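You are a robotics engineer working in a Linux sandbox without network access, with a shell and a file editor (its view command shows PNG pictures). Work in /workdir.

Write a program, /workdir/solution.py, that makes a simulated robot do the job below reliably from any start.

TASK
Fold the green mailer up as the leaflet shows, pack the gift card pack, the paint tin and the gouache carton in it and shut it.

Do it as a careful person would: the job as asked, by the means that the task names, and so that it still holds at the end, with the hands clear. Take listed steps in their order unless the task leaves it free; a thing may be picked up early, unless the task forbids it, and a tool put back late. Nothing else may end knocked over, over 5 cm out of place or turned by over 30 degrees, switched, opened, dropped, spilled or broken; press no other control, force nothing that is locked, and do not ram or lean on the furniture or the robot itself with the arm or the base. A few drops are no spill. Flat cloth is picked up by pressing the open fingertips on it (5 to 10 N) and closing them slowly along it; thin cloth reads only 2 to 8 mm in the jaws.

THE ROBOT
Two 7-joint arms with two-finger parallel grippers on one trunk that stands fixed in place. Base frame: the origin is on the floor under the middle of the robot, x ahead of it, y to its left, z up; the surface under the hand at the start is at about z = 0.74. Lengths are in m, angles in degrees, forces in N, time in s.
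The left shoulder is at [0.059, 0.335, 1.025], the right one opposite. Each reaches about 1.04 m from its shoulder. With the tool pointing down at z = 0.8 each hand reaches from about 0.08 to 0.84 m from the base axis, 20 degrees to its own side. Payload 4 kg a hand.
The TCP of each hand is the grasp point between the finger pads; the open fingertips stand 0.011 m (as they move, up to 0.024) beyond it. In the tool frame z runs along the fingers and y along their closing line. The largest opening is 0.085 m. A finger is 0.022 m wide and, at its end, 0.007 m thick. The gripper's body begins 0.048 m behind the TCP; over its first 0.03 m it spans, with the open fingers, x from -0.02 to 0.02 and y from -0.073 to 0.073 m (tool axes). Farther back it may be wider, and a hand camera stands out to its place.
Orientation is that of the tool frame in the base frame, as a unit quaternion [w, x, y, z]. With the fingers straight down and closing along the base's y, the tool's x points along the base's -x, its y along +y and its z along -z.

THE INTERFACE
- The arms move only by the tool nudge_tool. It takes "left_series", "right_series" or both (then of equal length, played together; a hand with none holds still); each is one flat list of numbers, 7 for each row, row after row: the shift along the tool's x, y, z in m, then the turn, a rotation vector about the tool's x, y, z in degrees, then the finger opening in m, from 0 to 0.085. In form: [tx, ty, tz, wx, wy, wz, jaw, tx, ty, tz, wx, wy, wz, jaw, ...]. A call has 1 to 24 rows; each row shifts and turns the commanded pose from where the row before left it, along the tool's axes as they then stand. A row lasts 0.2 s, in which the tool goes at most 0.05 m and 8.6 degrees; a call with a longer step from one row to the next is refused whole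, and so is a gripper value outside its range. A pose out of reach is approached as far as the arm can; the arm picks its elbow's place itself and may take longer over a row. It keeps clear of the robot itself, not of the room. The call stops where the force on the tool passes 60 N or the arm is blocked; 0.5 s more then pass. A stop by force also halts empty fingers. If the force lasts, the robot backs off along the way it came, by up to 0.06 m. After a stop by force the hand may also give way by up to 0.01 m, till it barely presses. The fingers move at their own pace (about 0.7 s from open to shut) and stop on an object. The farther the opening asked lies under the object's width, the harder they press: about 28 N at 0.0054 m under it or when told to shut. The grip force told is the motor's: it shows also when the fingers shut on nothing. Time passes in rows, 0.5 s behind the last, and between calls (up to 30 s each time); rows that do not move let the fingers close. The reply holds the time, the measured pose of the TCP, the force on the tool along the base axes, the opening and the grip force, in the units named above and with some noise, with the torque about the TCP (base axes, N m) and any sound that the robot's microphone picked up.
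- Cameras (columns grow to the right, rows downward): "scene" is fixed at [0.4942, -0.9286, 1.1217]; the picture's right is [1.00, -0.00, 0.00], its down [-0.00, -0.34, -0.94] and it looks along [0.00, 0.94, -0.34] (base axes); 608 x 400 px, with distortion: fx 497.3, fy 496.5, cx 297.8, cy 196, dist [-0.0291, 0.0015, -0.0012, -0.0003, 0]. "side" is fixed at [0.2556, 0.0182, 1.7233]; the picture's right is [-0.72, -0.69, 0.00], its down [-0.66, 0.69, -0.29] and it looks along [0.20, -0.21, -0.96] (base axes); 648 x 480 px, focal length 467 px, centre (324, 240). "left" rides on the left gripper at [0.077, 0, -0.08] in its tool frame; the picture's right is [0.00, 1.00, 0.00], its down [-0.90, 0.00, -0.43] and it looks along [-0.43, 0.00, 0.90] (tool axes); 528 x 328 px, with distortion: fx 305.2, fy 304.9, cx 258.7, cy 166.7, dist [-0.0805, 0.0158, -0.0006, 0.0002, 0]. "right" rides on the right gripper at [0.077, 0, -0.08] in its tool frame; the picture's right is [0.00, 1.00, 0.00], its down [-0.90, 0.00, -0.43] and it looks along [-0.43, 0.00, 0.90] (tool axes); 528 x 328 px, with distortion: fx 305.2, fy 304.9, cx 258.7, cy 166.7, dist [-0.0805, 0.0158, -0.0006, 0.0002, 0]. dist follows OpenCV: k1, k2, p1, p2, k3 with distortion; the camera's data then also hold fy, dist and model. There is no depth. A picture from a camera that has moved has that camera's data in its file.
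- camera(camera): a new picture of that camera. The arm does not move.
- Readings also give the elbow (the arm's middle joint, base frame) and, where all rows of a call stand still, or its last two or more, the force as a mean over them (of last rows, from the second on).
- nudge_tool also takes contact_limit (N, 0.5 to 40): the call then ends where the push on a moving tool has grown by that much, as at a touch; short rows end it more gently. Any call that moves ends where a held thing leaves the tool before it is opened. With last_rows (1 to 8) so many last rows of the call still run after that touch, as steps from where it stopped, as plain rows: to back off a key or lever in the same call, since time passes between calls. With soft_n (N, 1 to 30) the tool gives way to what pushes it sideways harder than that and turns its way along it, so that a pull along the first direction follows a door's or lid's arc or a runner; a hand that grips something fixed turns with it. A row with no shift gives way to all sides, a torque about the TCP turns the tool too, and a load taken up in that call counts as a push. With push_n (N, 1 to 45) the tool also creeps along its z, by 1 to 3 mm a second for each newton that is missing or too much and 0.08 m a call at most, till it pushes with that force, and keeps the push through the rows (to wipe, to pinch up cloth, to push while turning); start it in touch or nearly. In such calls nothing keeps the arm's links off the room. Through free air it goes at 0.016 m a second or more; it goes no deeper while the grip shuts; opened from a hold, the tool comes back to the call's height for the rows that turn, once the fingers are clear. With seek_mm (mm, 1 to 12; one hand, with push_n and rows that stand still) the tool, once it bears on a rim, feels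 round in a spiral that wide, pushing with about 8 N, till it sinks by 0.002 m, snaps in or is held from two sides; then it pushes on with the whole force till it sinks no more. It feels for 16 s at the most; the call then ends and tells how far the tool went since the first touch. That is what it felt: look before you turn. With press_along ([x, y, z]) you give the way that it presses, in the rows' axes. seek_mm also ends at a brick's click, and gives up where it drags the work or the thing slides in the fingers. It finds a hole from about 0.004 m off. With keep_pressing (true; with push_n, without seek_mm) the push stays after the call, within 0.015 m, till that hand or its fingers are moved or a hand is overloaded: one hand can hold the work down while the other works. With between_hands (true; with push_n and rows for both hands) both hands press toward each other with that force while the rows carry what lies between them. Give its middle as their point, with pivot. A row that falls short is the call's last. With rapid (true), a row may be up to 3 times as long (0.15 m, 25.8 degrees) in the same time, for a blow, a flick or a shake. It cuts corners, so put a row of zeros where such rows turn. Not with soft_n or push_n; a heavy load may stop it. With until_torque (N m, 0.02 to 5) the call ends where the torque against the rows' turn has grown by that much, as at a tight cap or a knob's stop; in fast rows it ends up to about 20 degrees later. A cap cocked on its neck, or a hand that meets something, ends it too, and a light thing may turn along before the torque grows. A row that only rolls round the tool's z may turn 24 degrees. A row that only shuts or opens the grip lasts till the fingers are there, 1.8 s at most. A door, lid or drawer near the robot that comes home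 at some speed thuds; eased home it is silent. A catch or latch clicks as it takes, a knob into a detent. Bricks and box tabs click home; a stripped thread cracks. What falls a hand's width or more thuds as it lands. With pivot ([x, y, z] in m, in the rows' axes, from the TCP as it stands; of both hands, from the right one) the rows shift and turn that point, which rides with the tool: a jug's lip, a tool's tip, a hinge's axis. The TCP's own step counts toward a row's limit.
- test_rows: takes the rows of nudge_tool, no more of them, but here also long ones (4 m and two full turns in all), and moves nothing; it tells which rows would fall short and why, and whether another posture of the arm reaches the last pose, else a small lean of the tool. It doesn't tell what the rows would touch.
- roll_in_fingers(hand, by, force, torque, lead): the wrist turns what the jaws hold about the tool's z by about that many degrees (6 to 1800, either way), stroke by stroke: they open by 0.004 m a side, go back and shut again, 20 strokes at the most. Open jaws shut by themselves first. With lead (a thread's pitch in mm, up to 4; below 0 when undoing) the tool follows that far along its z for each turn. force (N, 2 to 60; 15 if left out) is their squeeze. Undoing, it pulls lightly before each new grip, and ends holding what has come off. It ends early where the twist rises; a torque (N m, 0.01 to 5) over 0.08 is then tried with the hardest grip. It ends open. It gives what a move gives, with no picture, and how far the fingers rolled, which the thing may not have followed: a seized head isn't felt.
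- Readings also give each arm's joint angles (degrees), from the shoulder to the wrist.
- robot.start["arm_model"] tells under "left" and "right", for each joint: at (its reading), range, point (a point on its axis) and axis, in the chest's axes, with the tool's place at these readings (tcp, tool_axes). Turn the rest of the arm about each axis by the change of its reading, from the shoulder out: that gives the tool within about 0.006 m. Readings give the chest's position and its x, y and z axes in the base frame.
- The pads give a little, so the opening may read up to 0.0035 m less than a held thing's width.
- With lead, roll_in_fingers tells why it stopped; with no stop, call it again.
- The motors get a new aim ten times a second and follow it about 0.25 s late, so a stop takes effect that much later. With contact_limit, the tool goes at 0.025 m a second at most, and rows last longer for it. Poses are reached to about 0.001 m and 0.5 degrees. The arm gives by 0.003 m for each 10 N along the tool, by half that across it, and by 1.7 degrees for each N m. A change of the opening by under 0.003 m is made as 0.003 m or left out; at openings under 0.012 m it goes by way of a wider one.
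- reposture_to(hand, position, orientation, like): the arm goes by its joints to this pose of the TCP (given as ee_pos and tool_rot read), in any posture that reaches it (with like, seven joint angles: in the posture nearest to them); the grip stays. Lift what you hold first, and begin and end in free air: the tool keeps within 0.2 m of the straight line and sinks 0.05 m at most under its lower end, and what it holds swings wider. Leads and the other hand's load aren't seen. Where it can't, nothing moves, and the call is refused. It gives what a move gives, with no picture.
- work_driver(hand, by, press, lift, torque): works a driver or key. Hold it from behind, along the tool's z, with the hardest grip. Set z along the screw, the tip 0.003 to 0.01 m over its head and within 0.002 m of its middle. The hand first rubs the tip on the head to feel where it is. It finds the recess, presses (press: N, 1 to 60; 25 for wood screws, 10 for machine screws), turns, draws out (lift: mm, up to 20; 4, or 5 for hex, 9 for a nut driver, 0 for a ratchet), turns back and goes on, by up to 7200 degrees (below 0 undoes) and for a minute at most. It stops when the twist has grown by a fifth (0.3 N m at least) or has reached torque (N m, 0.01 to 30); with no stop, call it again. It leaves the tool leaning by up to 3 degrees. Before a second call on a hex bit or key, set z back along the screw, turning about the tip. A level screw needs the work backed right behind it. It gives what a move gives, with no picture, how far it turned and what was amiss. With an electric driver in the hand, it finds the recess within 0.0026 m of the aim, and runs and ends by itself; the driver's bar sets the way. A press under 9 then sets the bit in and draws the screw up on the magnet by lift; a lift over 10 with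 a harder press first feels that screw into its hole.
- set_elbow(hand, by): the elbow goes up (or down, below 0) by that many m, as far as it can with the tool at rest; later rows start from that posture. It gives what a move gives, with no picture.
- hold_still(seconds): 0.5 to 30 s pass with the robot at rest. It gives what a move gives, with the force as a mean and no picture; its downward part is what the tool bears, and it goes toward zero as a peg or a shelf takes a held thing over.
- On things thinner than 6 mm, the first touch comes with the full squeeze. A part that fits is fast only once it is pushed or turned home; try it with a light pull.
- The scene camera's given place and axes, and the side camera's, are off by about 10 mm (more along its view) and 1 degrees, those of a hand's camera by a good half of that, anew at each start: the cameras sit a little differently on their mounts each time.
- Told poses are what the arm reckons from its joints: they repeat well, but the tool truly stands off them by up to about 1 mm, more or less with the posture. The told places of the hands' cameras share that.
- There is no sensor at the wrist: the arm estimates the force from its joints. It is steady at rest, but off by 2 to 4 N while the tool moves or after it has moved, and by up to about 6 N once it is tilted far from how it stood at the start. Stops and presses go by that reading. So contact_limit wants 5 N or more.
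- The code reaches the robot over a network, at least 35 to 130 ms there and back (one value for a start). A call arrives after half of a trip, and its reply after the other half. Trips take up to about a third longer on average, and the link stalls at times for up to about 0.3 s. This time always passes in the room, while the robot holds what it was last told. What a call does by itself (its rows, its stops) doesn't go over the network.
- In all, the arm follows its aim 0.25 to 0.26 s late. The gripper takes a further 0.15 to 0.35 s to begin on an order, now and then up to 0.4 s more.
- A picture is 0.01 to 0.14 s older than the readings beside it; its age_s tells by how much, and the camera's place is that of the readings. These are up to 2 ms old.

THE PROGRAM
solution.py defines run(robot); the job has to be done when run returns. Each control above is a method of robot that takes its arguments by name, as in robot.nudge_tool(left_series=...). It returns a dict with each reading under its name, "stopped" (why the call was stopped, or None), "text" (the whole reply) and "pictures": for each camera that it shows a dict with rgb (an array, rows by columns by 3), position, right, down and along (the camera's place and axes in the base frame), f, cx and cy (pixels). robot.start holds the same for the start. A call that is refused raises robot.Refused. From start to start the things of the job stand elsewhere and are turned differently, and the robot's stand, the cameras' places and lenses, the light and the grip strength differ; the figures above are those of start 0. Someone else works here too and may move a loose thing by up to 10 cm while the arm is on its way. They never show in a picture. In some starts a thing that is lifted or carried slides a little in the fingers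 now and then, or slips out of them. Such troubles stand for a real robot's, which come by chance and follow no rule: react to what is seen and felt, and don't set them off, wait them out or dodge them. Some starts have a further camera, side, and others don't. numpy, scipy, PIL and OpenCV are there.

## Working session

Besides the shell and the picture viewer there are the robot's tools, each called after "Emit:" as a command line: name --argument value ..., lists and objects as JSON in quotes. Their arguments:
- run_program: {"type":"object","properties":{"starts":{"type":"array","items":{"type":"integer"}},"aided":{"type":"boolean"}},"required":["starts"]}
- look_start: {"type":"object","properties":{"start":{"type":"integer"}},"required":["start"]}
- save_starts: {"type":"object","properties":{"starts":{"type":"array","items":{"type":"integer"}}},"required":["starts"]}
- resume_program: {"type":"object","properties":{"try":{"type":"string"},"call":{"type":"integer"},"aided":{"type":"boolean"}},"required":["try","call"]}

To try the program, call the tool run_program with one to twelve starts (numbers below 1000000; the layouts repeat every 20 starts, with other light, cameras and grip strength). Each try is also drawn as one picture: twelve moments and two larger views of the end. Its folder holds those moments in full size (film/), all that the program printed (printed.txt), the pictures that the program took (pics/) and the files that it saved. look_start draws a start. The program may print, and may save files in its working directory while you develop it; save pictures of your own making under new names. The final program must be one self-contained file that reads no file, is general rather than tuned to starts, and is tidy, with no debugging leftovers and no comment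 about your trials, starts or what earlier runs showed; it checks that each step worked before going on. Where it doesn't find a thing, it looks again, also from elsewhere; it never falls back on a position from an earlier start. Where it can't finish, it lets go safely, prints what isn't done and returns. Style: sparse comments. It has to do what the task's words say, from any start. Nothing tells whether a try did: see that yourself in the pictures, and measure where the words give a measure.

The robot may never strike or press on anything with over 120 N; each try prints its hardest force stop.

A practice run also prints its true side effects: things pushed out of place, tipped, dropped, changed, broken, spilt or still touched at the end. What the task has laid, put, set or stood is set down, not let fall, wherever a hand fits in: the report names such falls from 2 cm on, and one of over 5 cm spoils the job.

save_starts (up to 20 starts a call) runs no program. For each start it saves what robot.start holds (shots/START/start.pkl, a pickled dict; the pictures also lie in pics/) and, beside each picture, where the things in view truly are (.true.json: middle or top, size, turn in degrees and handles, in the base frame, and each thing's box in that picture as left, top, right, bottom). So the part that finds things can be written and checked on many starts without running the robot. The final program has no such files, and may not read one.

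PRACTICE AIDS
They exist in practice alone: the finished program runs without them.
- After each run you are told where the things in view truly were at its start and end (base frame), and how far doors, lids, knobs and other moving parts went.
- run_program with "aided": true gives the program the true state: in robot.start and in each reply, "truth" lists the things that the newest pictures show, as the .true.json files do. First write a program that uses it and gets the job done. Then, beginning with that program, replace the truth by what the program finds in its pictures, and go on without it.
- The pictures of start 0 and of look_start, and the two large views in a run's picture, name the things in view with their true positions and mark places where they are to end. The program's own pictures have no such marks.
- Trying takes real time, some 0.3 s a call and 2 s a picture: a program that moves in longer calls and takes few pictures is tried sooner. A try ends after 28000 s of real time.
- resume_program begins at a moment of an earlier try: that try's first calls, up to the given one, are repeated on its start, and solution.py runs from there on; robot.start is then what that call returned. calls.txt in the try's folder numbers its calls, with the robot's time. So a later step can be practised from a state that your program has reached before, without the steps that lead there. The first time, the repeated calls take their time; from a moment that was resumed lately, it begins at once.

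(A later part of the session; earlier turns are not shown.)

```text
truly, at the end (base frame, m): green mailer middle [0.421, -0.211, 0.741], turned -90.0 degrees; gift card pack middle [0.421, -0.233, 0.751], turned 180.0 degrees; green mailer inside top [0.425, -0.211, 0.743], turned -90.0 degrees; paint tin middle [0.427, -0.243, 0.767], turned 180.0 degrees; gouache carton middle [0.424, -0.175, 0.752], turned -179.0 degrees; green mailer left wall top middle [0.421, -0.126, 0.805], turned to 88.1 degrees (shut 90.0, open 0.0); green mailer left outer wall middle [0.421, -0.122, 0.773], turned to 89.6 degrees (shut 90.0, open 0.0); green mailer left inner wall middle [0.421, -0.129, 0.774], turned to 92.2 degrees (shut 90.0, open 0.0); green mailer left lid wing middle [0.422, -0.137, 0.779], turned to 98.5 degrees (shut 90.0, open 0.0); green mailer left front ear middle [0.39, -0.126, 0.772], turned to 89.5 degrees (shut 90.0, open 0.0); green mailer right wall top middle [0.422, -0.296, 0.804], turned to 91.5 degrees (shut 90.0, open 0.0); green mailer left back ear middle [0.45, -0.126, 0.771], turned to 89.5 degrees (shut 90.0, open 0.0); green mailer right front ear middle [0.391, -0.296, 0.772], turned to 89.5 degrees (shut 90.0, open 0.0); green mailer right outer wall middle [0.422, -0.299, 0.773], turned to 89.6 degrees (shut 90.0, open 0.0); green mailer right lid wing middle [0.423, -0.285, 0.779], turned to 96.1 degrees (shut 90.0, open 0.0); green mailer right inner wall middle [0.422, -0.292, 0.773], turned to 87.9 degrees (shut 90.0, open 0.0)
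truly, parts that move: green mailer back wall turns from 90 (shut) to 0 (open) degrees: -0 at the start, -0 to 162.1 on the way, 91.1 at the end; green mailer right back ear turns from 90 (shut) to 0 (open) degrees: 0 at the start, -77.2 to 155.9 on the way, 89.5 at the end; green mailer right outer wall turns from 90 (shut) to 0 (open) degrees: -0 at the start, -0.1 to 90.4 on the way, 89.6 at the end; green mailer lid turns from 90 (shut) to 0 (open) degrees: -0 at the start, -59.7 to 91.4 on the way, 91.4 at the end; green mailer left back ear turns from 90 (shut) to 0 (open) degrees: 0 at the start, -77.2 to 153.8 on the way, 89.5 at the end; green mailer front wall turns from 90 (shut) to 0 (open) degrees: 0 at the start, 0 to 105.2 on the way, 89.3 at the end; green mailer left outer wall turns from 90 (shut) to 0 (open) degrees: -0 at the start, -0 to 90.4 on the way, 89.6 at the end; green mailer right wall top turns from 90 (shut) to 0 (open) degrees: -0 at the start, -0 to 98.5 on the way, 91.5 at the end
The mailer is folded, packed and shut.

start 175: the program ran to its end; ended at 606 s after 316 calls; force stops 0; side effects: none; picture: runs/102_start175/film.png
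truly, at the start (base frame, m): green mailer middle [0.455, -0.055, 0.741], turned -56.0 degrees; gift card pack middle [0.478, 0.287, 0.752], turned -93.0 degrees; green mailer inside top [0.458, -0.052, 0.743], turned -56.0 degrees; paint tin middle [0.388, 0.288, 0.752], turned -88.0 degrees; gouache carton middle [0.561, 0.286, 0.753], turned -89.0 degrees; goods tray middle [0.473, 0.287, 0.745], turned -91.0 degrees; green mailer front wall middle [0.384, -0.102, 0.741], turned to 0.0 degrees (shut 90.0, open 0.0); green mailer back wall middle [0.525, -0.007, 0.741], turned to -0.0 degrees (shut 90.0, open 0.0); green mailer right outer wall middle [0.522, -0.154, 0.741], turned to -0.0 degrees (shut 90.0, open 0.0); green mailer right front ear middle [0.446, -0.192, 0.741], turned to -0.0 degrees (shut 90.0, open 0.0); green mailer right back ear middle [0.585, -0.098, 0.741], turned to 0.0 degrees (shut 90.0, open 0.0); green mailer left outer wall middle [0.387, 0.045, 0.741], turned to -0.0 degrees (shut 90.0, open 0.0); green mailer right wall top middle [0.541, -0.183, 0.741], turned to 0.0 degrees (shut 90.0, open 0.0); green mailer left front ear middle [0.324, -0.012, 0.741], turned to -0.0 degrees (shut 90.0, open 0.0); green mailer left back ear middle [0.463, 0.082, 0.741], turned to 0.0 degrees (shut 90.0, open 0.0); green mailer left wall top middle [0.368, 0.074, 0.741], turned to 0.0 degrees (shut 90.0, open 0.0)
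truly, at the end (base frame, m): green mailer middle [0.42, -0.209, 0.741], turned -90.0 degrees; gift card pack middle [0.417, -0.23, 0.751], turned -180.0 degrees; green mailer inside top [0.424, -0.209, 0.743], turned -90.0 degrees; paint tin middle [0.42, -0.239, 0.767], turned -180.0 degrees; gouache carton middle [0.421, 0.119, 0.749], turned -180.0 degrees; goods tray middle [0.473, 0.287, 0.745], turned -91.0 degrees; green mailer right lid wing middle [0.48, -0.283, 0.862], turned to 97.1 degrees (shut 90.0, open 0.0); green mailer right wall top middle [0.42, -0.294, 0.804], turned to 91.8 degrees (shut 90.0, open 0.0); green mailer left wall top middle [0.42, -0.124, 0.804], turned to 93.1 degrees (shut 90.0, open 0.0); green mailer right front ear middle [0.39, -0.294, 0.772], turned to 89.5 degrees (shut 90.0, open 0.0); green mailer left outer wall middle [0.42, -0.121, 0.773], turned to 89.6 degrees (shut 90.0, open 0.0); green mailer tuck flap middle [0.516, -0.209, 0.921], turned to 50.4 degrees (shut 90.0, open 0.0); green mailer right outer wall middle [0.42, -0.298, 0.773], turned to 89.6 degrees (shut 90.0, open 0.0); green mailer right inner wall middle [0.42, -0.29, 0.773], turned to 87.5 degrees (shut 90.0, open 0.0); green mailer left back ear middle [0.45, -0.124, 0.771], turned to 89.5 degrees (shut 90.0, open 0.0); green mailer left front ear middle [0.389, -0.124, 0.772], turned to 89.5 degrees (shut 90.0, open 0.0)
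truly, parts that move: green mailer front wall turns from 90 (shut) to 0 (open) degrees: 0 at the start, 0 to 104.7 on the way, 90.1 at the end; green mailer back wall turns from 90 (shut) to 0 (open) degrees: -0 at the start, -0 to 161.9 on the way, 90.3 at the end; green mailer right outer wall turns from 90 (shut) to 0 (open) degrees: -0 at the start, -0 to 90.4 on the way, 89.6 at the end; green mailer right front ear turns from 90 (shut) to 0 (open) degrees: -0 at the start, -0 to 153.9 on the way, 89.5 at the end; green mailer right back ear turns from 90 (shut) to 0 (open) degrees: 0 at the start, -76.4 to 158.4 on the way, 89.5 at the end; green mailer left outer wall turns from 90 (shut) to 0 (open) degrees: -0 at the start, -0.1 to 90.4 on the way, 89.6 at the end; green mailer right wall top turns from 90 (shut) to 0 (open) degrees: 0 at the start, 0 to 99.4 on the way, 91.8 at the end; green mailer left front ear turns from 90 (shut) to 0 (open) degrees: -0 at the start, -0 to 156.9 on the way, 89.5 at the end
Stopped, as the mailer does not stay in its place. Not done: pack the goods; shut the lid

start 176: the program ran to its end; ended at 562 s after 311 calls; force stops 0; side effects: none; picture: runs/102_start176/film.png
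truly, at the start (base frame, m): green mailer middle [0.482, -0.187, 0.741], turned -59.0 degrees; gift card pack middle [0.476, 0.202, 0.752], turned -109.0 degrees; green mailer inside top [0.485, -0.185, 0.743], turned -59.0 degrees; paint tin middle [0.39, 0.229, 0.752], turned -104.0 degrees; gouache carton middle [0.555, 0.178, 0.753], turned -105.0 degrees; green mailer back wall middle [0.556, -0.143, 0.741], turned to -0.0 degrees (shut 90.0, open 0.0); goods tray middle [0.471, 0.204, 0.745], turned -107.0 degrees; green mailer right outer wall middle [0.543, -0.29, 0.741], turned to -0.0 degrees (shut 90.0, open 0.0); green mailer front wall middle [0.409, -0.231, 0.741], turned to 0.0 degrees (shut 90.0, open 0.0); green mailer right back ear middle [0.61, -0.238, 0.741], turned to 0.0 degrees (shut 90.0, open 0.0); green mailer right front ear middle [0.465, -0.324, 0.741], turned to -0.0 degrees (shut 90.0, open 0.0); green mailer right wall top middle [0.561, -0.32, 0.741], turned to 0.0 degrees (shut 90.0, open 0.0); green mailer left outer wall middle [0.421, -0.084, 0.741], turned to -0.0 degrees (shut 90.0, open 0.0); green mailer left back ear middle [0.499, -0.051, 0.741], turned to 0.0 degrees (shut 90.0, open 0.0); green mailer lid middle [0.628, -0.101, 0.741], turned to -0.0 degrees (shut 90.0, open 0.0); green mailer left front ear middle [0.354, -0.137, 0.741], turned to -0.0 degrees (shut 90.0, open 0.0)
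truly, at the end (base frame, m): green mailer middle [0.42, -0.209, 0.741], turned -90.0 degrees; gift card pack middle [0.42, -0.233, 0.751], turned -180.0 degrees; green mailer inside top [0.424, -0.209, 0.743], turned -90.0 degrees; paint tin middle [0.424, -0.243, 0.767], turned 180.0 degrees; gouache carton middle [0.424, -0.176, 0.752], turned 180.0 degrees; green mailer left wall top middle [0.42, -0.124, 0.804], turned to 91.8 degrees (shut 90.0, open 0.0); green mailer left outer wall middle [0.42, -0.121, 0.773], turned to 89.6 degrees (shut 90.0, open 0.0); green mailer left lid wing middle [0.422, -0.135, 0.779], turned to 96.7 degrees (shut 90.0, open 0.0); green mailer left inner wall middle [0.42, -0.128, 0.773], turned to 87.6 degrees (shut 90.0, open 0.0); green mailer left front ear middle [0.39, -0.124, 0.772], turned to 89.5 degrees (shut 90.0, open 0.0); green mailer right wall top middle [0.42, -0.295, 0.804], turned to 92.9 degrees (shut 90.0, open 0.0); green mailer left back ear middle [0.45, -0.124, 0.771], turned to 89.5 degrees (shut 90.0, open 0.0); green mailer right front ear middle [0.39, -0.294, 0.772], turned to 89.5 degrees (shut 90.0, open 0.0); green mailer right outer wall middle [0.42, -0.298, 0.773], turned to 89.6 degrees (shut 90.0, open 0.0); green mailer right lid wing middle [0.421, -0.284, 0.779], turned to 96.2 degrees (shut 90.0, open 0.0); green mailer right inner wall middle [0.42, -0.291, 0.773], turned to 86.4 degrees (shut 90.0, open 0.0)
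truly, parts that move: green mailer back wall turns from 90 (shut) to 0 (open) degrees: -0 at the start, -0 to 162 on the way, 91.1 at the end; green mailer right outer wall turns from 90 (shut) to 0 (open) degrees: -0 at the start, -0 to 90.4 on the way, 89.6 at the end; green mailer front wall turns from 90 (shut) to 0 (open) degrees: 0 at the start, 0 to 104.4 on the way, 89.3 at the end; green mailer right back ear turns from 90 (shut) to 0 (open) degrees: 0 at the start, -76.9 to 154.3 on the way, 89.5 at the end; green mailer right front ear turns from 90 (shut) to 0 (open) degrees: -0 at the start, -0 to 158.8 on the way, 89.5 at the end; green mailer right wall top turns from 90 (shut) to 0 (open) degrees: 0 at the start, 0 to 99.5 on the way, 92.9 at the end; green mailer left outer wall turns from 90 (shut) to 0 (open) degrees: -0 at the start, -0 to 90.4 on the way, 89.6 at the end; green mailer left back ear turns from 90 (shut) to 0 (open) degrees: 0 at the start, -76.9 to 157.4 on the way, 89.5 at the end
The mailer is folded, packed and shut.

start 177: the program ran to its end; ended at 556 s after 298 calls; force stops 0; side effects: none; picture: runs/102_start177/film.png
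truly, at the start (base frame, m): green mailer middle [0.487, -0.17, 0.741], turned -63.0 degrees; gift card pack middle [0.464, 0.161, 0.752], turned -83.0 degrees; green mailer inside top [0.491, -0.168, 0.743], turned -63.0 degrees; paint tin middle [0.375, 0.147, 0.752], turned -78.0 degrees; gouache carton middle [0.546, 0.174, 0.753], turned -79.0 degrees; green mailer back wall middle [0.564, -0.131, 0.741], turned to -0.0 degrees (shut 90.0, open 0.0); green mailer right outer wall middle [0.541, -0.277, 0.741], turned to -0.0 degrees (shut 90.0, open 0.0); green mailer front wall middle [0.411, -0.208, 0.741], turned to 0.0 degrees (shut 90.0, open 0.0); green mailer right back ear middle [0.611, -0.229, 0.741], turned to 0.0 degrees (shut 90.0, open 0.0); goods tray middle [0.459, 0.16, 0.745], turned -81.0 degrees; green mailer left outer wall middle [0.433, -0.063, 0.741], turned to -0.0 degrees (shut 90.0, open 0.0); green mailer right wall top middle [0.557, -0.308, 0.741], turned to 0.0 degrees (shut 90.0, open 0.0); green mailer left back ear middle [0.513, -0.035, 0.741], turned to 0.0 degrees (shut 90.0, open 0.0); green mailer right front ear middle [0.461, -0.305, 0.741], turned to -0.0 degrees (shut 90.0, open 0.0); green mailer lid middle [0.638, -0.094, 0.741], turned to -0.0 degrees (shut 90.0, open 0.0); green mailer left front ear middle [0.363, -0.111, 0.741], turned to -0.0 degrees (shut 90.0, open 0.0)
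truly, at the end (base frame, m): green mailer middle [0.42, -0.208, 0.741], turned -90.0 degrees; gift card pack middle [0.42, -0.232, 0.751], turned 179.0 degrees; green mailer inside top [0.424, -0.208, 0.743], turned -90.0 degrees; paint tin middle [0.421, -0.24, 0.767], turned 179.0 degrees; gouache carton middle [0.424, -0.173, 0.752], turned 180.0 degrees; green mailer left wall top middle [0.419, -0.123, 0.804], turned to 92.2 degrees (shut 90.0, open 0.0); green mailer left outer wall middle [0.419, -0.12, 0.773], turned to 89.6 degrees (shut 90.0, open 0.0); green mailer left lid wing middle [0.421, -0.134, 0.779], turned to 97.7 degrees (shut 90.0, open 0.0); green mailer left inner wall middle [0.419, -0.127, 0.773], turned to 87.2 degrees (shut 90.0, open 0.0); green mailer left front ear middle [0.389, -0.123, 0.772], turned to 89.5 degrees (shut 90.0, open 0.0); green mailer right wall top middle [0.42, -0.293, 0.804], turned to 92.6 degrees (shut 90.0, open 0.0); green mailer left back ear middle [0.449, -0.123, 0.771], turned to 89.5 degrees (shut 90.0, open 0.0); green mailer right front ear middle [0.39, -0.293, 0.772], turned to 89.5 degrees (shut 90.0, open 0.0); green mailer right outer wall middle [0.42, -0.297, 0.773], turned to 89.6 degrees (shut 90.0, open 0.0); green mailer right lid wing middle [0.421, -0.282, 0.779], turned to 96.5 degrees (shut 90.0, open 0.0); green mailer right inner wall middle [0.42, -0.289, 0.773], turned to 86.7 degrees (shut 90.0, open 0.0)
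truly, parts that move: green mailer back wall turns from 90 (shut) to 0 (open) degrees: -0 at the start, -0 to 162 on the way, 91 at the end; green mailer right outer wall turns from 90 (shut) to 0 (open) degrees: -0 at the start, -0 to 90.4 on the way, 89.6 at the end; green mailer front wall turns from 90 (shut) to 0 (open) degrees: 0 at the start, 0 to 104.3 on the way, 89.3 at the end; green mailer right back ear turns from 90 (shut) to 0 (open) degrees: 0 at the start, -76.8 to 154.8 on the way, 89.5 at the end; green mailer left outer wall turns from 90 (shut) to 0 (open) degrees: -0 at the start, -0 to 90.4 on the way, 89.6 at the end; green mailer right wall top turns from 90 (shut) to 0 (open) degrees: 0 at the start, 0 to 98.9 on the way, 92.6 at the end; green mailer left back ear turns from 90 (shut) to 0 (open) degrees: 0 at the start, -76.8 to 155.5 on the way, 89.5 at the end; green mailer right front ear turns from 90 (shut) to 0 (open) degrees: -0 at the start, -0 to 157 on the way, 89.5 at the end
The mailer is folded, packed and shut.

start 178: the program ran to its end; ended at 595 s after 304 calls; force stops 0; side effects: none; picture: runs/102_start178/film.png
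truly, at the start (base frame, m): green mailer middle [0.416, -0.098, 0.741], turned -71.0 degrees; gift card pack middle [0.486, 0.291, 0.752], turned -78.0 degrees; green mailer inside top [0.42, -0.096, 0.743], turned -71.0 degrees; paint tin middle [0.398, 0.269, 0.752], turned -73.0 degrees; gouache carton middle [0.566, 0.311, 0.753], turned -74.0 degrees; green mailer back wall middle [0.497, -0.07, 0.741], turned to -0.0 degrees (shut 90.0, open 0.0); green mailer left back ear middle [0.46, 0.033, 0.741], turned to 0.0 degrees (shut 90.0, open 0.0); green mailer left outer wall middle [0.377, 0.016, 0.741], turned to -0.0 degrees (shut 90.0, open 0.0); green mailer lid middle [0.576, -0.042, 0.741], turned to -0.0 degrees (shut 90.0, open 0.0); green mailer right back ear middle [0.531, -0.173, 0.741], turned to 0.0 degrees (shut 90.0, open 0.0); green mailer front wall middle [0.335, -0.125, 0.741], turned to 0.0 degrees (shut 90.0, open 0.0); green mailer left wall top middle [0.365, 0.049, 0.741], turned to 0.0 degrees (shut 90.0, open 0.0); green mailer left lid wing middle [0.543, 0.053, 0.741], turned to 0.0 degrees (shut 90.0, open 0.0); green mailer right outer wall middle [0.455, -0.211, 0.741], turned to -0.0 degrees (shut 90.0, open 0.0); green mailer left front ear middle [0.301, -0.022, 0.741], turned to -0.0 degrees (shut 90.0, open 0.0); green mailer right lid wing middle [0.609, -0.137, 0.741], turned to 0.0 degrees (shut 90.0, open 0.0)
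truly, at the end (base frame, m): green mailer middle [0.419, -0.209, 0.741], turned -90.0 degrees; gift card pack middle [0.422, -0.233, 0.751], turned 180.0 degrees; green mailer inside top [0.423, -0.209, 0.743], turned -90.0 degrees; paint tin middle [0.424, -0.242, 0.767], turned 179.0 degrees; gouache carton middle [0.424, -0.175, 0.752], turned -180.0 degrees; green mailer left wall top middle [0.419, -0.124, 0.804], turned to 91.8 degrees (shut 90.0, open 0.0); green mailer left outer wall middle [0.419, -0.12, 0.773], turned to 89.6 degrees (shut 90.0, open 0.0); green mailer left lid wing middle [0.42, -0.134, 0.779], turned to 94.7 degrees (shut 90.0, open 0.0); green mailer left inner wall middle [0.419, -0.128, 0.773], turned to 87.6 degrees (shut 90.0, open 0.0); green mailer left front ear middle [0.388, -0.124, 0.772], turned to 89.5 degrees (shut 90.0, open 0.0); green mailer right wall top middle [0.419, -0.294, 0.804], turned to 92.4 degrees (shut 90.0, open 0.0); green mailer left back ear middle [0.448, -0.124, 0.771], turned to 89.5 degrees (shut 90.0, open 0.0); green mailer right front ear middle [0.388, -0.294, 0.772], turned to 89.5 degrees (shut 90.0, open 0.0); green mailer right outer wall middle [0.419, -0.297, 0.773], turned to 89.6 degrees (shut 90.0, open 0.0); green mailer right lid wing middle [0.42, -0.284, 0.779], turned to 94.9 degrees (shut 90.0, open 0.0); green mailer right inner wall middle [0.419, -0.29, 0.773], turned to 86.9 degrees (shut 90.0, open 0.0)
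truly, parts that move: green mailer back wall turns from 90 (shut) to 0 (open) degrees: -0 at the start, -0 to 162 on the way, 91.1 at the end; green mailer left back ear turns from 90 (shut) to 0 (open) degrees: 0 at the start, -76.7 to 155.4 on the way, 89.5 at the end; green mailer left outer wall turns from 90 (shut) to 0 (open) degrees: -0 at the start, -0 to 90.4 on the way, 89.6 at the end; green mailer lid turns from 90 (shut) to 0 (open) degrees: -0 at the start, -59.7 to 91.3 on the way, 91.3 at the end; green mailer right back ear turns from 90 (shut) to 0 (open) degrees: 0 at the start, -76.7 to 150.7 on the way, 89.5 at the end; green mailer front wall turns from 90 (shut) to 0 (open) degrees: 0 at the start, 0 to 104.4 on the way, 89.2 at the end; green mailer left wall top turns from 90 (shut) to 0 (open) degrees: 0 at the start, 0 to 99.6 on the way, 91.8 at the end; green mailer left lid wing turns from 90 (shut) to 0 (open) degrees: 0 at the start, 0 to 169.3 on the way, 94.7 at the end
The mailer is folded, packed and shut.

start 179: the program ran to its end; ended at 547 s after 291 calls; force stops 0; side effects: none; picture: runs/102_start179/film.png
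truly, at the start (base frame, m): green mailer middle [0.437, -0.144, 0.741], turned -130.0 degrees; gift card pack middle [0.486, 0.19, 0.752], turned -78.0 degrees; green mailer inside top [0.441, -0.147, 0.743], turned -130.0 degrees; paint tin middle [0.399, 0.169, 0.752], turned -73.0 degrees; gouache carton middle [0.567, 0.209, 0.753], turned -74.0 degrees; goods tray middle [0.481, 0.189, 0.745], turned -76.0 degrees; green mailer back wall middle [0.503, -0.199, 0.741], turned to -0.0 degrees (shut 90.0, open 0.0); green mailer lid middle [0.568, -0.253, 0.741], turned to -0.0 degrees (shut 90.0, open 0.0); green mailer left back ear middle [0.572, -0.115, 0.741], turned to 0.0 degrees (shut 90.0, open 0.0); green mailer left lid wing middle [0.632, -0.176, 0.741], turned to 0.0 degrees (shut 90.0, open 0.0); green mailer right back ear middle [0.432, -0.282, 0.741], turned to 0.0 degrees (shut 90.0, open 0.0); green mailer left outer wall middle [0.514, -0.052, 0.741], turned to -0.0 degrees (shut 90.0, open 0.0); green mailer right lid wing middle [0.504, -0.33, 0.741], turned to 0.0 degrees (shut 90.0, open 0.0); green mailer left wall top middle [0.537, -0.026, 0.741], turned to 0.0 degrees (shut 90.0, open 0.0); green mailer right outer wall middle [0.361, -0.237, 0.741], turned to -0.0 degrees (shut 90.0, open 0.0); green mailer front wall middle [0.372, -0.09, 0.741], turned to 0.0 degrees (shut 90.0, open 0.0)
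truly, at the end (base frame, m): green mailer middle [0.421, -0.209, 0.741], turned -90.0 degrees; gift card pack middle [0.423, -0.233, 0.751], turned 180.0 degrees; green mailer inside top [0.425, -0.209, 0.743], turned -90.0 degrees; paint tin middle [0.424, -0.241, 0.767], turned -180.0 degrees; gouache carton middle [0.425, -0.174, 0.752], turned -180.0 degrees; green mailer left wall top middle [0.421, -0.124, 0.804], turned to 91.9 degrees (shut 90.0, open 0.0); green mailer left outer wall middle [0.421, -0.12, 0.773], turned to 89.6 degrees (shut 90.0, open 0.0); green mailer left lid wing middle [0.422, -0.135, 0.779], turned to 97.4 degrees (shut 90.0, open 0.0); green mailer left inner wall middle [0.421, -0.127, 0.773], turned to 87.5 degrees (shut 90.0, open 0.0); green mailer left front ear middle [0.39, -0.124, 0.772], turned to 89.5 degrees (shut 90.0, open 0.0); green mailer right wall top middle [0.421, -0.294, 0.805], turned to 90.1 degrees (shut 90.0, open 0.0); green mailer left back ear middle [0.451, -0.124, 0.771], turned to 89.5 degrees (shut 90.0, open 0.0); green mailer right front ear middle [0.39, -0.294, 0.772], turned to 89.5 degrees (shut 90.0, open 0.0); green mailer right outer wall middle [0.421, -0.297, 0.773], turned to 89.6 degrees (shut 90.0, open 0.0); green mailer right lid wing middle [0.422, -0.283, 0.779], turned to 97.7 degrees (shut 90.0, open 0.0); green mailer right inner wall middle [0.421, -0.29, 0.774], turned to 89.2 degrees (shut 90.0, open 0.0)
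truly, parts that move: green mailer back wall turns from 90 (shut) to 0 (open) degrees: -0 at the start, -0 to 162.2 on the way, 91.1 at the end; green mailer lid turns from 90 (shut) to 0 (open) degrees: -0 at the start, -59.7 to 91.4 on the way, 91.4 at the end; green mailer left back ear turns from 90 (shut) to 0 (open) degrees: 0 at the start, -77.3 to 155.2 on the way, 89.5 at the end; green mailer left lid wing turns from 90 (shut) to 0 (open) degrees: 0 at the start, 0 to 171 on the way, 97.4 at the end; green mailer right back ear turns from 90 (shut) to 0 (open) degrees: 0 at the start, -77.3 to 153.1 on the way, 89.5 at the end; green mailer left outer wall turns from 90 (shut) to 0 (open) degrees: -0 at the start, -0 to 90.4 on the way, 89.6 at the end; green mailer right lid wing turns from 90 (shut) to 0 (open) degrees: 0 at the start, 0 to 172 on the way, 97.7 at the end; green mailer left wall top turns from 90 (shut) to 0 (open) degrees: 0 at the start, 0 to 99.5 on the way, 91.9 at the end
The mailer is folded, packed and shut.

start 180: the program ran to its end; ended at 604 s after 327 calls; force stops 0; side effects: none; picture: runs/102_start180/film.png
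truly, at the start (base frame, m): green mailer middle [0.42, -0.192, 0.741], turned -130.0 degrees; gift card pack middle [0.451, 0.145, 0.752], turned -82.0 degrees; green mailer inside top [0.423, -0.194, 0.743], turned -130.0 degrees; paint tin middle [0.362, 0.129, 0.752], turned -77.0 degrees; gouache carton middle [0.533, 0.159, 0.753], turned -78.0 degrees; goods tray middle [0.446, 0.144, 0.745], turned -80.0 degrees; green mailer back wall middle [0.485, -0.247, 0.741], turned to -0.0 degrees (shut 90.0, open 0.0); green mailer right back ear middle [0.414, -0.329, 0.741], turned to 0.0 degrees (shut 90.0, open 0.0); green mailer lid middle [0.549, -0.301, 0.741], turned to -0.0 degrees (shut 90.0, open 0.0); green mailer right lid wing middle [0.485, -0.378, 0.741], turned to 0.0 degrees (shut 90.0, open 0.0); green mailer right outer wall middle [0.343, -0.283, 0.741], turned to -0.0 degrees (shut 90.0, open 0.0); green mailer left back ear middle [0.554, -0.163, 0.741], turned to 0.0 degrees (shut 90.0, open 0.0); green mailer left lid wing middle [0.614, -0.224, 0.741], turned to 0.0 degrees (shut 90.0, open 0.0); green mailer right wall top middle [0.32, -0.31, 0.741], turned to 0.0 degrees (shut 90.0, open 0.0); green mailer tuck flap middle [0.611, -0.352, 0.741], turned to -0.0 degrees (shut 90.0, open 0.0); green mailer left outer wall middle [0.497, -0.1, 0.741], turned to -0.0 degrees (shut 90.0, open 0.0)
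truly, at the end (base frame, m): green mailer middle [0.421, -0.21, 0.741], turned -90.0 degrees; gift card pack middle [0.419, -0.229, 0.751], turned 179.0 degrees; green mailer inside top [0.425, -0.21, 0.743], turned -90.0 degrees; paint tin middle [0.423, -0.238, 0.767], turned -180.0 degrees; gouache carton middle [0.422, -0.175, 0.752], turned 180.0 degrees; green mailer left wall top middle [0.421, -0.125, 0.804], turned to 90.7 degrees (shut 90.0, open 0.0); green mailer left outer wall middle [0.421, -0.121, 0.773], turned to 89.6 degrees (shut 90.0, open 0.0); green mailer left lid wing middle [0.422, -0.136, 0.779], turned to 97.0 degrees (shut 90.0, open 0.0); green mailer left inner wall middle [0.421, -0.129, 0.773], turned to 88.7 degrees (shut 90.0, open 0.0); green mailer left front ear middle [0.39, -0.125, 0.772], turned to 89.5 degrees (shut 90.0, open 0.0); green mailer right wall top middle [0.421, -0.295, 0.804], turned to 93.0 degrees (shut 90.0, open 0.0); green mailer left back ear middle [0.45, -0.125, 0.771], turned to 89.5 degrees (shut 90.0, open 0.0); green mailer right front ear middle [0.39, -0.295, 0.772], turned to 89.5 degrees (shut 90.0, open 0.0); green mailer right outer wall middle [0.421, -0.298, 0.773], turned to 89.6 degrees (shut 90.0, open 0.0); green mailer right lid wing middle [0.422, -0.284, 0.779], turned to 98.3 degrees (shut 90.0, open 0.0); green mailer right inner wall middle [0.421, -0.291, 0.773], turned to 86.4 degrees (shut 90.0, open 0.0)
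truly, parts that move: green mailer back wall turns from 90 (shut) to 0 (open) degrees: -0 at the start, -0 to 162 on the way, 91 at the end; green mailer right back ear turns from 90 (shut) to 0 (open) degrees: 0 at the start, -76.7 to 157.8 on the way, 89.5 at the end; green mailer lid turns from 90 (shut) to 0 (open) degrees: -0 at the start, -59.7 to 91.5 on the way, 91.5 at the end; green mailer right lid wing turns from 90 (shut) to 0 (open) degrees: 0 at the start, 0 to 171.3 on the way, 98.3 at the end; green mailer right outer wall turns from 90 (shut) to 0 (open) degrees: -0 at the start, -0 to 90.4 on the way, 89.6 at the end; green mailer left back ear turns from 90 (shut) to 0 (open) degrees: 0 at the start, -76.7 to 157.8 on the way, 89.5 at the end; green mailer left lid wing turns from 90 (shut) to 0 (open) degrees: 0 at the start, 0 to 170.3 on the way, 97 at the end; green mailer right wall top turns from 90 (shut) to 0 (open) degrees: 0 at the start, 0 to 98.8 on the way, 93 at the end
The mailer is folded, packed and shut.
```

```bash
cd /workdir && sed -n 325,450p src/d.py; ls runs/102_start175/pics | tail -40; cat runs/102_start175/printed.txt; tail -60 runs/102_start175/calls.txt | cut -c1-150
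```

```text
        g.move(step=15, **{h: [at(75, 30), at(37, 30)]})
        g.move(**{h: [at(37, 14), at(37, 0)]})
        if not self.holds(h):
            raise Trouble('the front wall could not be gripped')
        g.steady.add(h)

    def swing_panel(self, hand, fork, jaw, top, rest):
        """Takes a panel loosely between the fingers, swings it to `top` and leaves it at `rest`."""
        g = self.rig
        g.move(**{hand: [moved(drawn(fork(0, 70), 100), Z * 25), drawn(fork(0, 70), 65)]})
        g.move(step=15, **{hand: [fork(0, j) for j in (70, 30, 14)]})
        g.move(**{hand: fork(0, jaw)})
        g.move(**{hand: [fork(a, jaw) for a in np.linspace(0, top, 18)]})
        g.move(**{hand: [fork(a, jaw) for a in np.linspace(top, rest, 10)]})
        g.move(step=15, **{hand: [fork(rest, 20), drawn(fork(rest, 20), 70)]})

    def fold_wing(self, B):
        out, face = lid_way(-27), lid_way(63)

        def fork(angle, jaw):
            e = cosd(angle) * X + sind(angle) * face
            p = LID_HINGE + 77 * X + 62 * out + 28 * e
            return B.along(p, cosd(20) * out + sind(20) * e, sind(20) * out - cosd(20) * e, jaw)

        self.swing_panel(hands(B)[0], fork, 7, 130, 65)

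    def fold_flap(self, B):
        def fork(angle, jaw):
            e = lid_way(angle - 27)
            p = LID_HINGE + LID_LENGTH * lid_way(-27) + 40 * e + 20 * X
            return B.along(p, cosd(48) * e + sind(48) * X, cosd(48) * X - sind(48) * e, jaw)

        self.swing_panel(hands(B)[0], fork, 6, 108, 55)

    def crease_wing(self, B):
        """Squeezes the wing flat onto the lid, so that it springs back to square."""
        g, h, out, face = self.rig, hands(B)[0], lid_way(-28), lid_way(62)

        def at(u, behind, jaw=38):
            p = LID_HINGE + (u + 4.6) * X + 52 * out + (jaw / 2 - behind) * face
            return B.along(p, cosd(25) * X + sind(25) * out, cosd(25) * out - sind(25) * X, jaw)

        g.move(**{h: B.tool((150, 70, 200), 90, 30, 20, 38)})
        g.move(**{h: [moved(at(140, 12), Z * 25), at(122, 12)]})
        g.move(step=6, **{h: [at(96, 12), at(78, 8), at(58, 5)]})
        g.move(step=5, **{h: [at(56, 3, 22), at(42, 3, 22)]})
        g.move(**{h: [at(42, 2, jaw) for jaw in (14, 9, 9)]})
        g.wait(h, 3)
        g.move(step=15, **{h: [at(42, 4, 22), at(50, 6, 36), at(100, 6, 36), at(130, 6, 36)]})
        g.move(**{h: B.tool((160, 30, 170), 90, 25, 0, 38)})

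    def fold_lid_parts(self):
        g = self.rig
        self.carry('right', *HOME, left=moved(g.aim['left'], (0, 90, 0)))
        self.pinch_front(self.B.mirrored(-1))
        self.let_go('right')
        self.fold_wing(self.B)
        self.crease_wing(self.B)
        self.let_go('left')
        g.move(left=self.B.mirrored(-1).tool((200, -20, 150), 90, 20))
        self.pinch_front(self.B)
        self.carry('right', 0.42, -0.11, -90, left=moved(g.aim['left'], (0, 110, 0)))
        self.fold_wing(self.B.mirrored(-1))
        self.carry('right', 0.44, -0.22, -90)
        self.fold_flap(self.B.mirrored(-1))
        self.carry('right', 0.42, -0.32, -90)
        self.crease_wing(self.B.mirrored(-1))
        self.carry('right', *HOME, left=moved(g.aim['left'], (0, 110, 0)))
        self.let_go('right')

    def lid_parts(self):
        g = self.rig
        for _ in range(2):
            self.fold_lid_parts()
            self.bring_home()
            g.move(**{hands(B)[0]: [B.tool((200, -60, 230), -30, 30, -30, 85)] * 2 for B in (self.B, self.B.mirrored(-1))})
            shots = g.look(*HANDS)
            if all(best_angle(shots, self.B, lambda a: box_panels(**{part: a})) >= least
                   for part, least in (('flap', 25), ('right', 45), ('left', 45))):
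                return
            self.pinch_front(self.B)
        raise Trouble("the lid's wings and flap do not stay folded")

    # -- packing

    def watch(self, u=150, v=-60, z=175):
        self.rig.move(right=[self.B.tool((u, v, z), -20, 18, -10, 85)] * 2)

    def box_at_home(self):
        return self.B.near(Frame(*HOME), 10, 5) and self.unmoved(OPEN_BOX, ['right'], 0.48, 6, 3)

    def sight_box(self):
        for place in ((150, -60, 175), (190, -90, 240), (140, -120, 300)):
            self.watch(*place)
            B = self.sight(OPEN_BOX, ['right'], 0.65)
            if B:
                return B
        raise Trouble('the mailer is not to be seen')

    def shift_box(self, place):
        for _ in range(2):
            self.B = self.sight_box()
        self.pinch_front(self.B)
        self.carry('right', *place)
        self.let_go('right')
        self.watch()

    def bring_home(self):
        """Looks at the open mailer and, if it has been moved, carries it back."""
        self.watch()
        for _ in range(3):
            if self.box_at_home():
                return
            self.shift_box(HOME)
        raise Trouble('the mailer does not stay in its place')

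    def outside(self, F):
        """How far (mm) F lies outside the mailer's walls."""
        return (np.abs(self.B.local(F.o)[:2]) - (89, 55)).max()

    def spot(self, item, near, span, floor, least):
        """Where the left camera sees the item, on the level `floor` or on top of the mailer's walls; else None."""
        shot = self.rig.look('left')[0]
        F, match = find_item(shot, item, near, span, floor, self.edge)
        perched, other = find_item(shot, item, self.B.o, 100, RIM, self.edge)
        if other > match and abs(self.outside(perched)) < item.length / 2:
289_left.json
289_left.png
293_left.json
293_left.png
296_left.json
296_left.png
299_left.json
299_left.png
301_left.json
301_left.png
306_right.json
306_right.png
308_right.json
308_right.png
315_left.json
315_left.png
320_left.json
320_left.png
322_left.json
322_left.png
324_left.json
324_left.png
329_right.json
329_right.png
331_right.json
331_right.png
335_right.json
335_right.png
338_right.json
338_right.png
340_right.json
340_right.png
345_right.json
345_right.png
348_right.json
348_right.png
350_right.json
350_right.png
354_right.json
354_right.png
Stopped, as the mailer does not stay in its place. Not done: pack the goods; shut the lid
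257 524.9 s nudge_tool
258 525.0 s camera
259 526.9 s nudge_tool
260 527.0 s camera
261 529.2 s nudge_tool
262 531.0 s nudge_tool
263 532.0 s nudge_tool
264 532.8 s nudge_tool
265 532.8 s camera
266 535.4 s nudge_tool
267 535.5 s camera
268 538.0 s nudge_tool
269 540.5 s nudge_tool
270 542.3 s nudge_tool
271 543.7 s nudge_tool
272 544.9 s nudge_tool
273 545.9 s nudge_tool
274 546.0 s camera
275 548.6 s nudge_tool
276 550.4 s nudge_tool
277 553.6 s nudge_tool
278 553.7 s camera
279 556.7 s nudge_tool
280 556.8 s camera
281 558.7 s nudge_tool
282 558.8 s camera
283 561.1 s nudge_tool
284 562.7 s nudge_tool
285 563.8 s nudge_tool
286 566.8 s nudge_tool
287 566.9 s camera
288 568.9 s nudge_tool
289 569.0 s camera
290 571.3 s nudge_tool
291 572.7 s nudge_tool
292 573.7 s nudge_tool
293 573.8 s camera
294 574.6 s nudge_tool
295 576.1 s nudge_tool
296 576.2 s camera
297 578.3 s nudge_tool
298 578.4 s camera
299 580.6 s nudge_tool
300 582.1 s nudge_tool
301 583.1 s nudge_tool
302 583.2 s camera
303 584.0 s nudge_tool
304 585.4 s nudge_tool
305 585.5 s camera
306 587.6 s nudge_tool
307 587.7 s camera
308 590.0 s nudge_tool
309 591.4 s nudge_tool
310 592.4 s nudge_tool
311 592.5 s camera
312 595.4 s nudge_tool
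313 597.2 s nudge_tool
314 601.0 s nudge_tool
315 602.2 s nudge_tool
316 606.1 s nudge_tool
```

View /workdir/runs/102_start175/film.png

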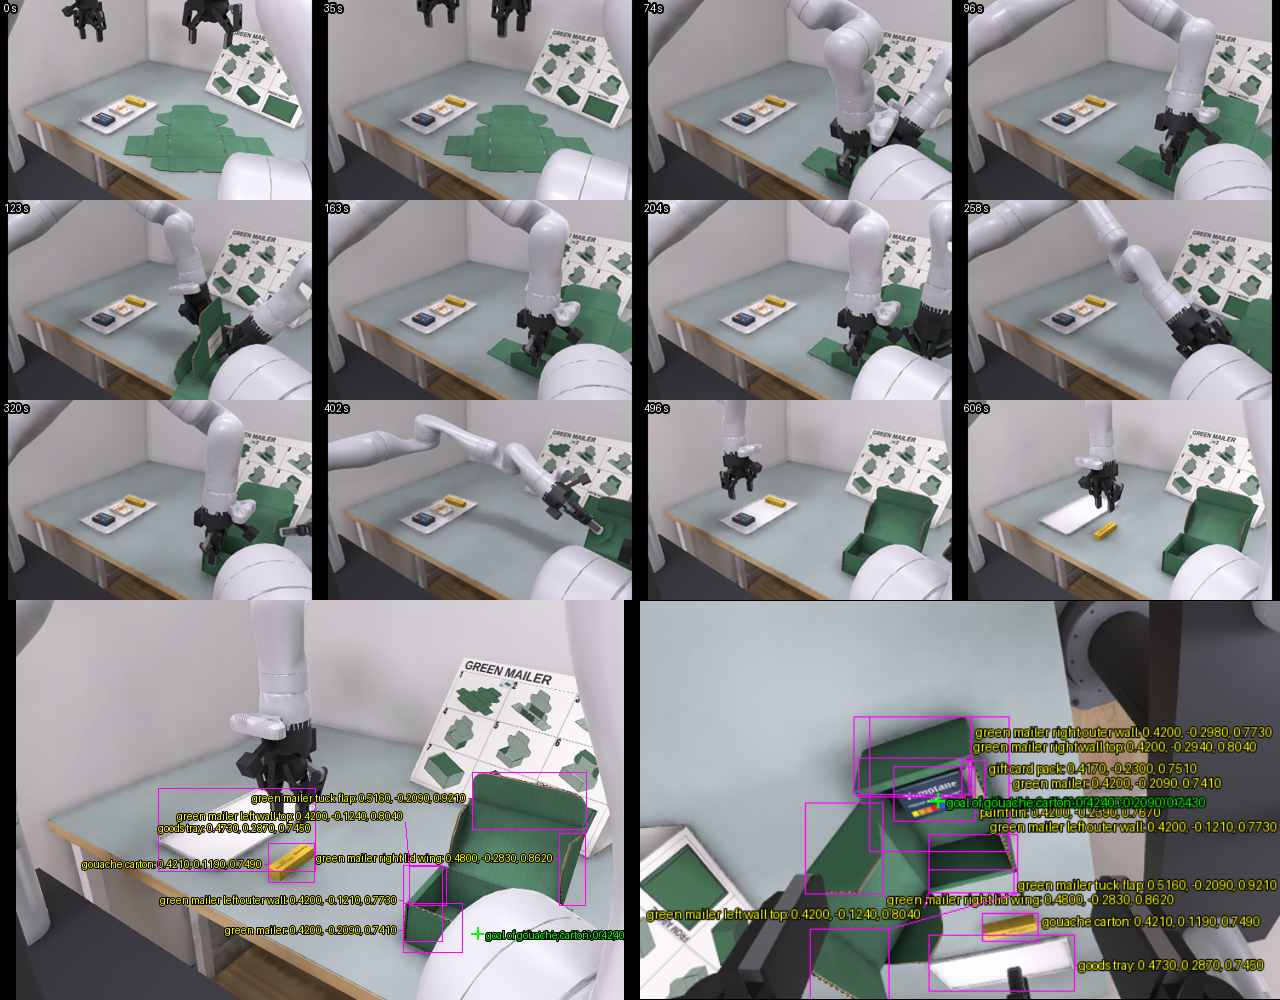

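```bash
cd /workdir && ls dev; cat dev/fp5.py; grep -n "def fit" -A62 src/b.py; grep -n "OPEN_BOX\|SHUT_BOX" src/*.py | head -20
```

```text
ang.py
data.py
dry.py
dry2.py
e0.py
e1.py
e10.py
e11.py
e12.py
e13.py
e14.py
e15.py
e16.py
e17.py
e18.py
e2.py
e20.py
e21.py
e3.py
e4.py
e5.py
e6.py
e7.py
e8.py
e9.py
ends.py
f1.py
fp.py
fp2.py
fp3.py
fp4.py
fp5.py
fp6.py
fp7.py
fp8.py
fp9.py
goods.py
home.py
home2.py
home3.py
it.py
jt.py
jumps.py
lib0.py
lib1.py
lid.py
mkdrop.py
mkdrop2.py
mont.py
ob.py
pole.py
post.py
s258.py
s265.py
shot.py
state.py
t1.py
t2.py
t3.py
t4.py
t5.py
t6.py
tr.sh
vis.py
viz.py
x1.py
x2.py
x258.py
x265.py
x3.py
x4.py
x5.py
x6.py
x7.py
x_post.py
x_wedge.py
import sys; sys.path.insert(0,'dev')
from fp import *
for run in sys.argv[1:]:
    d=glob.glob('runs/*'+run)[0]; fs=sorted(glob.glob(d+'/pics/*_left.png')); print(run)
    for f in [f for f in fs if int(f[-12:-9])>180]:
        s=load(f); c=np.array(s.data['position']); a=np.array(s.data['along']); p=c+a*(c[2]-0.75)/0.9
        if c[1]<-0.1: continue
        out=[]
        for it in (CARD,TIN,CARTON):
            F,m=find_item(s,it,(0.45,p[1]) if c[2]>1.1 else p,230 if c[2]>1.1 else 120,4,0.26)
            out.append(f'{it.name[:4]} {m:.2f}'+(f'@{F.o[0]:.3f},{F.o[1]:.3f},{F.yaw}' if m>0.3 else ''))
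        print(' ',f[-12:-9],f'z{c[2]:.2f}',*out)
89:def fit(shots, B, model, mounts=()):
90-    """Refines B, and the camera mounts given, till the outline lies on the edges seen; also the share that does."""
91-    prior = np.r_[0.01, 0.01, 0.01, 1, np.tile([0.025] * 3 + [1.6] * 3, len(mounts))]
92-
93-    def shifted(x):
94-        return Frame(B.o[0] + x[0] / 1000, B.o[1] + x[1] / 1000, B.yaw + x[2])
95-
96-    def gaps(x):
97-        change = {id(m): x[4 + 6 * i:10 + 6 * i] for i, m in enumerate(mounts)}
98-        return x[3] + np.concatenate([
99-            ((s.pixel(shifted(x).point(pts), s.mount + change.get(id(s.mount), 0)) - q) * n).sum(1)
100-            for s, (pts, q, n, _) in zip(shots, seen)])
101-
102-    for reach in (18, 12, 7, 4, 4):
103-        seen = [edges(s, B, model, reach) for s in shots]
104-        x = np.zeros(len(prior))
105-        r = gaps(x)
106-        if len(r) < 15:
107-            return B, 0
108-        J = np.array([(gaps(d * 0.01) - r) / 0.01 for d in np.eye(len(x))]).T
109-        for _ in range(8):
110-            w = 1 / (1 + ((r + J @ x) * 5 / reach) ** 2)
111-            x = -np.linalg.solve(J.T @ (J * w[:, None]) + np.diag(prior),
112-                                 J.T @ (w * r) + prior * np.r_[np.zeros(4), np.ravel(mounts)])
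113-        r, B = gaps(x), shifted(x)
114-        for i, m in enumerate(mounts):
115-            m += x[4 + 6 * i:10 + 6 * i]
116-    return B, (np.abs(r) < 1.8).sum() / sum(looked for *_, looked in seen)
117-
118-
119-def search(shots, B, model, span, turn):
120-    """The frame within span (mm) and turn (degrees) of B at which the model lies most on green."""
121-    dots = []
122-    for panel in model:
123-        middle = panel.mean(0)
124-        axes = np.linalg.svd(panel - middle)[2][:2]
125-        flat, k = np.float32((panel - middle) @ axes.T), np.arange(-300., 300, 20)
126-        dots += [middle + [a, b] @ axes for a in k for b in k if cv2.pointPolygonTest(flat, (a, b), False) > 0]
127-    k = np.linspace(-span, span, 27) / 1000
128-    shifts, yaws = np.stack(np.meshgrid(k, k, 0), -1).reshape(-1, 1, 3), B.yaw + np.arange(-turn, turn + 1, 4)
129-    score = np.zeros((len(yaws), len(shifts)))
130-    for s in shots:
131-        gain = cv2.GaussianBlur(np.float32(s.green > GREEN), (0, 0), 3) - 0.4
132-        for row, yaw in zip(score, yaws):
133-            q = s.pixel(Frame(*B.o[:2], yaw).point(dots) + shifts)
134-            ok = s.inside(q)
135-            q = (q * ok[..., None]).astype(int)
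136-            row += (gain[q[..., 1], q[..., 0]] * ok).sum(1)
137-    i, j = np.unravel_index(score.argmax(), score.shape)
138-    return Frame(*(B.o + shifts[j, 0])[:2], wrap(yaws[i]))
139-
140-
141-def table_edge(shots):
142-    """x of the table's near edge: the farthest of the long lines that run across in front of the robot."""
143-    xs, ys, steps = np.arange(0.12, 0.42, 0.001), np.arange(-0.5, 0.4, 0.004), []
144-    for s in shots:
145-        im, ok = s.plan(xs, ys)
146-        im = np.log(cv2.blur(im, (5, 1)) + 10)
147-        steps.append(np.where(ok[4:] & ok[:-4], np.linalg.norm(im[4:] - im[:-4], axis=2), np.nan))
148-    line = np.array([np.nanmedian(row) if np.isfinite(row).sum() > 100 else 0 for row in np.hstack(steps)])
149-    strong = np.flatnonzero(line > 0.12)
150-    if not len(strong):
151-        return None
src/a.py:187:OPEN_BOX = box_panels()
src/a.py:188:SHUT_BOX = box_panels(90, 90)
src/d.py:414:        return self.B.near(Frame(*HOME), 10, 5) and self.unmoved(OPEN_BOX, ['right'], 0.48, 6, 3)
src/d.py:419:            B = self.sight(OPEN_BOX, ['right'], 0.65)
src/d.py:720:        self.B = self.sight(SHUT_BOX, ['right'], 0.6) or self.B
```

```bash
cd /workdir && python3 - <<'E'
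import cv2,numpy as np
d='runs/102_start175/pics/'
ims=[cv2.imread(d+f'{n}_right.png') for n in (308,329,331,335,340,354)]
for im,n in zip(ims,(308,329,331,335,340,354)): cv2.putText(im,str(n),(5,20),0,0.7,(0,0,255),2)
cv2.imwrite('v/t.png',np.vstack([np.hstack(ims[:3]),np.hstack(ims[3:])]))
E
```

```text
(no output)
```

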